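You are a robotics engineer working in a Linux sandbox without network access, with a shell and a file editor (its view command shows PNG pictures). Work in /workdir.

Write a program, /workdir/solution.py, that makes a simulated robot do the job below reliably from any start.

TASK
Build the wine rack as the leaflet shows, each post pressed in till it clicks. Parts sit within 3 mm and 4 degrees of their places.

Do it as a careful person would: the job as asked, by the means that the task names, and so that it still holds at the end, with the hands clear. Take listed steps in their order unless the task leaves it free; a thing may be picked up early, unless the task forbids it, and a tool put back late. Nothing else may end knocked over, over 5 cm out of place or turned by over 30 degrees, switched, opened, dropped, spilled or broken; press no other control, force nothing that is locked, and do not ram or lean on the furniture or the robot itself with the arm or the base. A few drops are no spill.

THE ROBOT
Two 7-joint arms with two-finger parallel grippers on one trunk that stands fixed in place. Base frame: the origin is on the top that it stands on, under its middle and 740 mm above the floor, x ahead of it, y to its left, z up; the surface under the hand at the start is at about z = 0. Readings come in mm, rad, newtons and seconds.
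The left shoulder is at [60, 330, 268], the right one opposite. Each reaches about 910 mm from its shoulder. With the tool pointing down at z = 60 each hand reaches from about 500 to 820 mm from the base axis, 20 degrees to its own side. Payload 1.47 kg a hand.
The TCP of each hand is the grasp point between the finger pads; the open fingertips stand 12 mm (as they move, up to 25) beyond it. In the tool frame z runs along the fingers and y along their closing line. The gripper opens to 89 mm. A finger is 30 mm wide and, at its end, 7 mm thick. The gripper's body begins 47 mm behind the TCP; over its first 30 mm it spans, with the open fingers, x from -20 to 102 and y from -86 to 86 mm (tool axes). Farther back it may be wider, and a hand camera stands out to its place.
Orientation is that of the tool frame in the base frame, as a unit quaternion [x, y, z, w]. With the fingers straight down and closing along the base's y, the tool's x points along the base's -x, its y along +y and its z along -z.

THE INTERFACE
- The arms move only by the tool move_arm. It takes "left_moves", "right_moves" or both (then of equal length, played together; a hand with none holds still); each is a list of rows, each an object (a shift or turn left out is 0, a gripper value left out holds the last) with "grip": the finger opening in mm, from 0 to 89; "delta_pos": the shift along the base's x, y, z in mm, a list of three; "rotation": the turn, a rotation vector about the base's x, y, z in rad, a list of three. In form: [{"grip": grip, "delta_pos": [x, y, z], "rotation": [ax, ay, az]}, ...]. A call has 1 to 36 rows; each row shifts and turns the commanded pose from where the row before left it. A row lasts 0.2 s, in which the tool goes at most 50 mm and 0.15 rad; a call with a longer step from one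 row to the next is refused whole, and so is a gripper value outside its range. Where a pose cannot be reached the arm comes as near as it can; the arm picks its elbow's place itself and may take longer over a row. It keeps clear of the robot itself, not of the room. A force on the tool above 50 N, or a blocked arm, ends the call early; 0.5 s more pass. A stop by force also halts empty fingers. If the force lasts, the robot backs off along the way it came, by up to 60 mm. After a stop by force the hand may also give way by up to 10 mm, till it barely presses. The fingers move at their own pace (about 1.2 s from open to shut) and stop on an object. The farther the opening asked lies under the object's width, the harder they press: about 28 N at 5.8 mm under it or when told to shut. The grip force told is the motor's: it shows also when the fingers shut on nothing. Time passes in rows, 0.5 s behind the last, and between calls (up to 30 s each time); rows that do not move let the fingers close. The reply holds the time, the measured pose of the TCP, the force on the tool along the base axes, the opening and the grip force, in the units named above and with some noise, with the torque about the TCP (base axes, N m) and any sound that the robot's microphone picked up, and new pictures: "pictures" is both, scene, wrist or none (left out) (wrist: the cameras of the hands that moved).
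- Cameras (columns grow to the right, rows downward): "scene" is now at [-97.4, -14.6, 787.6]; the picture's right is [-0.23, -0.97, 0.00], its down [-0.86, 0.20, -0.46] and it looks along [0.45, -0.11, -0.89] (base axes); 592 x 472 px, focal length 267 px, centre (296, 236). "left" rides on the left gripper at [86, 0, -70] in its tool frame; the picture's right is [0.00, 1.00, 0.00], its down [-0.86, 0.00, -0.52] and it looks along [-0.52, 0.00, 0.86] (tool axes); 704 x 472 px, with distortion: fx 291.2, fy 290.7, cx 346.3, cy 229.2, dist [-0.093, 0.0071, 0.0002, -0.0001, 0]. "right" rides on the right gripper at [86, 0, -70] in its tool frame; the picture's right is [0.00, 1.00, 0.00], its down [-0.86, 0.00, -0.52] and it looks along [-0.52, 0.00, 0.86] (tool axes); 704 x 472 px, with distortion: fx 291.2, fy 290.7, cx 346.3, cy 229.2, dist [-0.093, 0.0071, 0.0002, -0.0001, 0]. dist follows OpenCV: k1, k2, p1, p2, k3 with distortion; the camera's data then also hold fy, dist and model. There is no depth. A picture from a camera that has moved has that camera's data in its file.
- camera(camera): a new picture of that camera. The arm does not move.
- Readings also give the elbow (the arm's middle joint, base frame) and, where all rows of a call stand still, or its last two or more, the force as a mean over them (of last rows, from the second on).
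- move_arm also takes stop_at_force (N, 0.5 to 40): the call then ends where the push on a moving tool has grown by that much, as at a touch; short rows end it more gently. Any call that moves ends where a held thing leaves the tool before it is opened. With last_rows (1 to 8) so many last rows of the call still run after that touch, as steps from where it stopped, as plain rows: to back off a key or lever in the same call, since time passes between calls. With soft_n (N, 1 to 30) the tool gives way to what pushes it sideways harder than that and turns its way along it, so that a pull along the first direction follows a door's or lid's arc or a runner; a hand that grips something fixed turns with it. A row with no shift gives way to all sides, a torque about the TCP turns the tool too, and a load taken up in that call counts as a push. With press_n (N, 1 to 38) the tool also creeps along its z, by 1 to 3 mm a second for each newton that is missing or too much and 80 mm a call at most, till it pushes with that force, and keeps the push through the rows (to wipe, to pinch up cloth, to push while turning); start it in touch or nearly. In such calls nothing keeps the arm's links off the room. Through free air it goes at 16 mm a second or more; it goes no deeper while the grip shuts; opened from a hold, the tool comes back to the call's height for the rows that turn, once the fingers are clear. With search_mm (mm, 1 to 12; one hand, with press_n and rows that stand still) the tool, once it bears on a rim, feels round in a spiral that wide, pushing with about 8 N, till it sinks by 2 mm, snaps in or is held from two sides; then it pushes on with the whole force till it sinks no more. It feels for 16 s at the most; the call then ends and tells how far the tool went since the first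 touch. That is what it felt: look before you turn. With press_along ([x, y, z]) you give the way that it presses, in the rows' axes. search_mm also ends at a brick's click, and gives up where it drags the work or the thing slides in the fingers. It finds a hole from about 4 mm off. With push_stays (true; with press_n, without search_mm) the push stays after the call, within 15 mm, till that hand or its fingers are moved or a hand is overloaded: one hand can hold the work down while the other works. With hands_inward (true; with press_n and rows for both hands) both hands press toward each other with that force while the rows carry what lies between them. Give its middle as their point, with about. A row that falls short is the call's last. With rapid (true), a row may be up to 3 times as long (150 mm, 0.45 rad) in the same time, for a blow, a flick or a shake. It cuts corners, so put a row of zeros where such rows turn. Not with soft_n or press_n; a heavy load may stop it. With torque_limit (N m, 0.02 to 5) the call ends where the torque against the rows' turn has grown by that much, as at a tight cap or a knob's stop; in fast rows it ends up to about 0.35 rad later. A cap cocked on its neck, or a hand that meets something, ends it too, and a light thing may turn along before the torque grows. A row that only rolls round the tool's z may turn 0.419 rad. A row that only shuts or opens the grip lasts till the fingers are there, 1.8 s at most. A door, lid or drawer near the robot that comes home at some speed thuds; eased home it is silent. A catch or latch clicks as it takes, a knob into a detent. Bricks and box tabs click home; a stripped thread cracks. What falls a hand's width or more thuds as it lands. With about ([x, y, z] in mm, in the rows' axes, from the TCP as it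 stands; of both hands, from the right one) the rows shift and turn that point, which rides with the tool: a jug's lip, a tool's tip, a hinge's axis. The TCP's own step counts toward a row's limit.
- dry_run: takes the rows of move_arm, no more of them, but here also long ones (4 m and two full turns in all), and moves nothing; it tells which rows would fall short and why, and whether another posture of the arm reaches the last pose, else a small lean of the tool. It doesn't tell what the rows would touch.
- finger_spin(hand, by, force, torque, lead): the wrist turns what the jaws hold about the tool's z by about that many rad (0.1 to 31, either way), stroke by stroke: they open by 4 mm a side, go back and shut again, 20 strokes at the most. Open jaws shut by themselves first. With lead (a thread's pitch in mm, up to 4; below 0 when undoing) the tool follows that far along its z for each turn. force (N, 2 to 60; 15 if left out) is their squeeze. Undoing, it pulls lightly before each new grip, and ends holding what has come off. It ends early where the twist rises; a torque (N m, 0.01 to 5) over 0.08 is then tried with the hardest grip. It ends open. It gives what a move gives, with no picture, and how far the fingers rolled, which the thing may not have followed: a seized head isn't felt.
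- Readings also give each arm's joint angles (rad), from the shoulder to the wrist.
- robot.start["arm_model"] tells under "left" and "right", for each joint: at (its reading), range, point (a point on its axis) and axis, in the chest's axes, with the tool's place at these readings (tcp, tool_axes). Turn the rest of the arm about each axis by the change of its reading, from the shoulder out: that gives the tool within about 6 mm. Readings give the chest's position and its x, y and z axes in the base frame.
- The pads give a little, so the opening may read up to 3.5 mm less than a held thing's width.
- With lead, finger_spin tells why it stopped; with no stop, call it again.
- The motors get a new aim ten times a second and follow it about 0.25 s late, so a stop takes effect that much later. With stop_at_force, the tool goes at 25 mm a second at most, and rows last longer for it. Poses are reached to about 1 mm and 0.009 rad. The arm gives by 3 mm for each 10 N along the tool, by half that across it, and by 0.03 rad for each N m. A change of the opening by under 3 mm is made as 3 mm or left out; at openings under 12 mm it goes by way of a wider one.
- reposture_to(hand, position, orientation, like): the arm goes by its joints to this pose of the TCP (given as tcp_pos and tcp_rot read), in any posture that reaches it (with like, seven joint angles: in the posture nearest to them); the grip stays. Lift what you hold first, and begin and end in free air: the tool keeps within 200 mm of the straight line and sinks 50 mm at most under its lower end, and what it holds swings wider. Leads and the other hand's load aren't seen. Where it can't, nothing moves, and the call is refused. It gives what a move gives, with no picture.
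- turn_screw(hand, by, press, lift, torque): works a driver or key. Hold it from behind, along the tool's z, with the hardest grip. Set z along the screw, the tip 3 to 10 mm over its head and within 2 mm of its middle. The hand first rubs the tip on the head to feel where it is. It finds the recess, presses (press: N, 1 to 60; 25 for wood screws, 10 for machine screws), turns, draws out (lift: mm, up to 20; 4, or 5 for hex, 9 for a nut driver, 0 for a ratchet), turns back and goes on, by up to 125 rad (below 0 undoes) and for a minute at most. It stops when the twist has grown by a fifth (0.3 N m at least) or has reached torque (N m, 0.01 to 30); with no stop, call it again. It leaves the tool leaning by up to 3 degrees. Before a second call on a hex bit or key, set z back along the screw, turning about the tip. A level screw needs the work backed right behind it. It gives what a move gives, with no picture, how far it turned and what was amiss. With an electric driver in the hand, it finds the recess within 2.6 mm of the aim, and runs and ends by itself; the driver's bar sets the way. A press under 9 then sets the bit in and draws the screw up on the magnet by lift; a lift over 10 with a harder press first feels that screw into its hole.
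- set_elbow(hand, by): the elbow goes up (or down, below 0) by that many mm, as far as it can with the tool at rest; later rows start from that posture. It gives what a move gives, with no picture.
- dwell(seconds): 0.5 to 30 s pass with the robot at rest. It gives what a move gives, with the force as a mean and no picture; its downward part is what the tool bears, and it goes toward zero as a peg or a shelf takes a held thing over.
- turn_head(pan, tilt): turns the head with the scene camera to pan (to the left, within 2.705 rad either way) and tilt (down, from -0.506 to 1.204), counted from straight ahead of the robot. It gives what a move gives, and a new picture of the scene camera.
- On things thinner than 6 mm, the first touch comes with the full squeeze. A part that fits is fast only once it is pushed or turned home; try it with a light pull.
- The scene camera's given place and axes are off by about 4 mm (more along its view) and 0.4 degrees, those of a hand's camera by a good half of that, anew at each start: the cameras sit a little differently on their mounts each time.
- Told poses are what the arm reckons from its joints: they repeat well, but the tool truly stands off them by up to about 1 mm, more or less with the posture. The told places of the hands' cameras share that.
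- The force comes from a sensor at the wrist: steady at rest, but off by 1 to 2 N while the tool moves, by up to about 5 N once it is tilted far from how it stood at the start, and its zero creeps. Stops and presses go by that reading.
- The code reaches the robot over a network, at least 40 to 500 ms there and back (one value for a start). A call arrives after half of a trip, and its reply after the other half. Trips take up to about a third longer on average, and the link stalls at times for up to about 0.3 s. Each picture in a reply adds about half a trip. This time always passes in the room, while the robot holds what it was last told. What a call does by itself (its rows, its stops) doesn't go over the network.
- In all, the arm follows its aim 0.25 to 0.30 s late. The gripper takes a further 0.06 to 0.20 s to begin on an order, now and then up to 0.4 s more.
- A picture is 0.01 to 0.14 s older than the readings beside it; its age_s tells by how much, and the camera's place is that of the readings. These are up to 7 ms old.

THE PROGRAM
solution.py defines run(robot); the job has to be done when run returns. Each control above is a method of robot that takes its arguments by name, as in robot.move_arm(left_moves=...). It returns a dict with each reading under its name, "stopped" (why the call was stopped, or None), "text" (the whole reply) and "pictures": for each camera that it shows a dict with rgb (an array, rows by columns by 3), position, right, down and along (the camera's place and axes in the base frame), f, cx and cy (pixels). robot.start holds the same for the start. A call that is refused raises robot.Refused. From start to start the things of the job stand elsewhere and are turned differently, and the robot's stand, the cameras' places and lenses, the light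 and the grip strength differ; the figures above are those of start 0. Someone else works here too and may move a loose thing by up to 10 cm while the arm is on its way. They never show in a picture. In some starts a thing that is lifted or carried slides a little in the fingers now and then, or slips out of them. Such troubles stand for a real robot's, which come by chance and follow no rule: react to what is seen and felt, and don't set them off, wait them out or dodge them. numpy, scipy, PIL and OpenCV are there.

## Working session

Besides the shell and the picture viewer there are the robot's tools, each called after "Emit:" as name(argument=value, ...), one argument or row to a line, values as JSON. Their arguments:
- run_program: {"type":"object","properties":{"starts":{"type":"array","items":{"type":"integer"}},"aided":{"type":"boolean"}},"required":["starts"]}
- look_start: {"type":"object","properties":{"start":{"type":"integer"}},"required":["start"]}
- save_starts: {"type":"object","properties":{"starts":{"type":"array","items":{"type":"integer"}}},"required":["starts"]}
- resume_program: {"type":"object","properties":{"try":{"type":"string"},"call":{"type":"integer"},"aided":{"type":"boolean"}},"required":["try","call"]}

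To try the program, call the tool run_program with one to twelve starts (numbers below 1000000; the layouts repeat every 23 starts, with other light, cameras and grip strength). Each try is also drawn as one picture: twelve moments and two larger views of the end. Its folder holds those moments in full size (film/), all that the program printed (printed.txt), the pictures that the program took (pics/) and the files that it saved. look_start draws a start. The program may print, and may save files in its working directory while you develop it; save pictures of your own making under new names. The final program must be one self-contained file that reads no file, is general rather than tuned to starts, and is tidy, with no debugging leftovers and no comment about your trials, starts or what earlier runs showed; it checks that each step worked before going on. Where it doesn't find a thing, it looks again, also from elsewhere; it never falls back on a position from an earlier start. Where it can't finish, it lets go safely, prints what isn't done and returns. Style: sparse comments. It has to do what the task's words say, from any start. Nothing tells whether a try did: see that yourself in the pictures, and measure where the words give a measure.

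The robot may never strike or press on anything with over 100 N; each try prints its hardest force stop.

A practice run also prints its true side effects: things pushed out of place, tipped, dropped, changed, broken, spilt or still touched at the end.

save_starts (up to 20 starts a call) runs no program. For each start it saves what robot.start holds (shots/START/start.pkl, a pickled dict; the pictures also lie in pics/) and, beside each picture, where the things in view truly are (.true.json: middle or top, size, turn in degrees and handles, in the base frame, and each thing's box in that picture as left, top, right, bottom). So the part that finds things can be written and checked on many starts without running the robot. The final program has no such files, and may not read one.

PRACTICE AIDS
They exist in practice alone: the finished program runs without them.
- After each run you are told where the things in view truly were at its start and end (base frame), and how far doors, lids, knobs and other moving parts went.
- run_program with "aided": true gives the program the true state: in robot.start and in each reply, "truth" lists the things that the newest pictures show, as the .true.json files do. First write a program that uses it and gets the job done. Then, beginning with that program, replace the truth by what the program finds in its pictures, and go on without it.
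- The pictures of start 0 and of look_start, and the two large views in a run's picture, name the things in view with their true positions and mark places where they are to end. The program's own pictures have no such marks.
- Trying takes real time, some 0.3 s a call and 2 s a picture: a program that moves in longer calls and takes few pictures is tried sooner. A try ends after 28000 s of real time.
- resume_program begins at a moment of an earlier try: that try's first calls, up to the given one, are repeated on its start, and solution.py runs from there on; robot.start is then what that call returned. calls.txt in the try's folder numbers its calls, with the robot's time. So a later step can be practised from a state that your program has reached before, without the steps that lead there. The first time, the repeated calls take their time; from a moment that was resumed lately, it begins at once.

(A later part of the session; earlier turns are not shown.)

View /workdir/tmp/m.png

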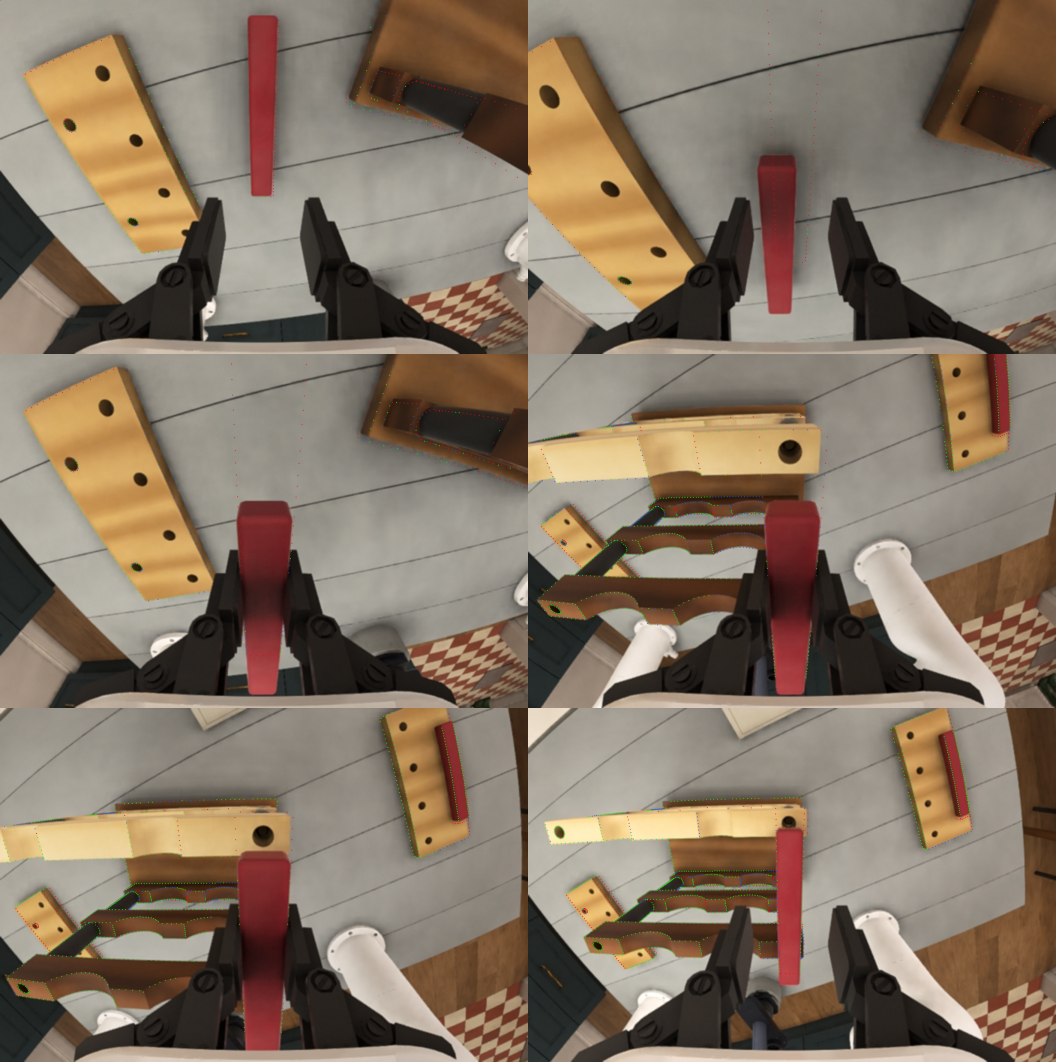

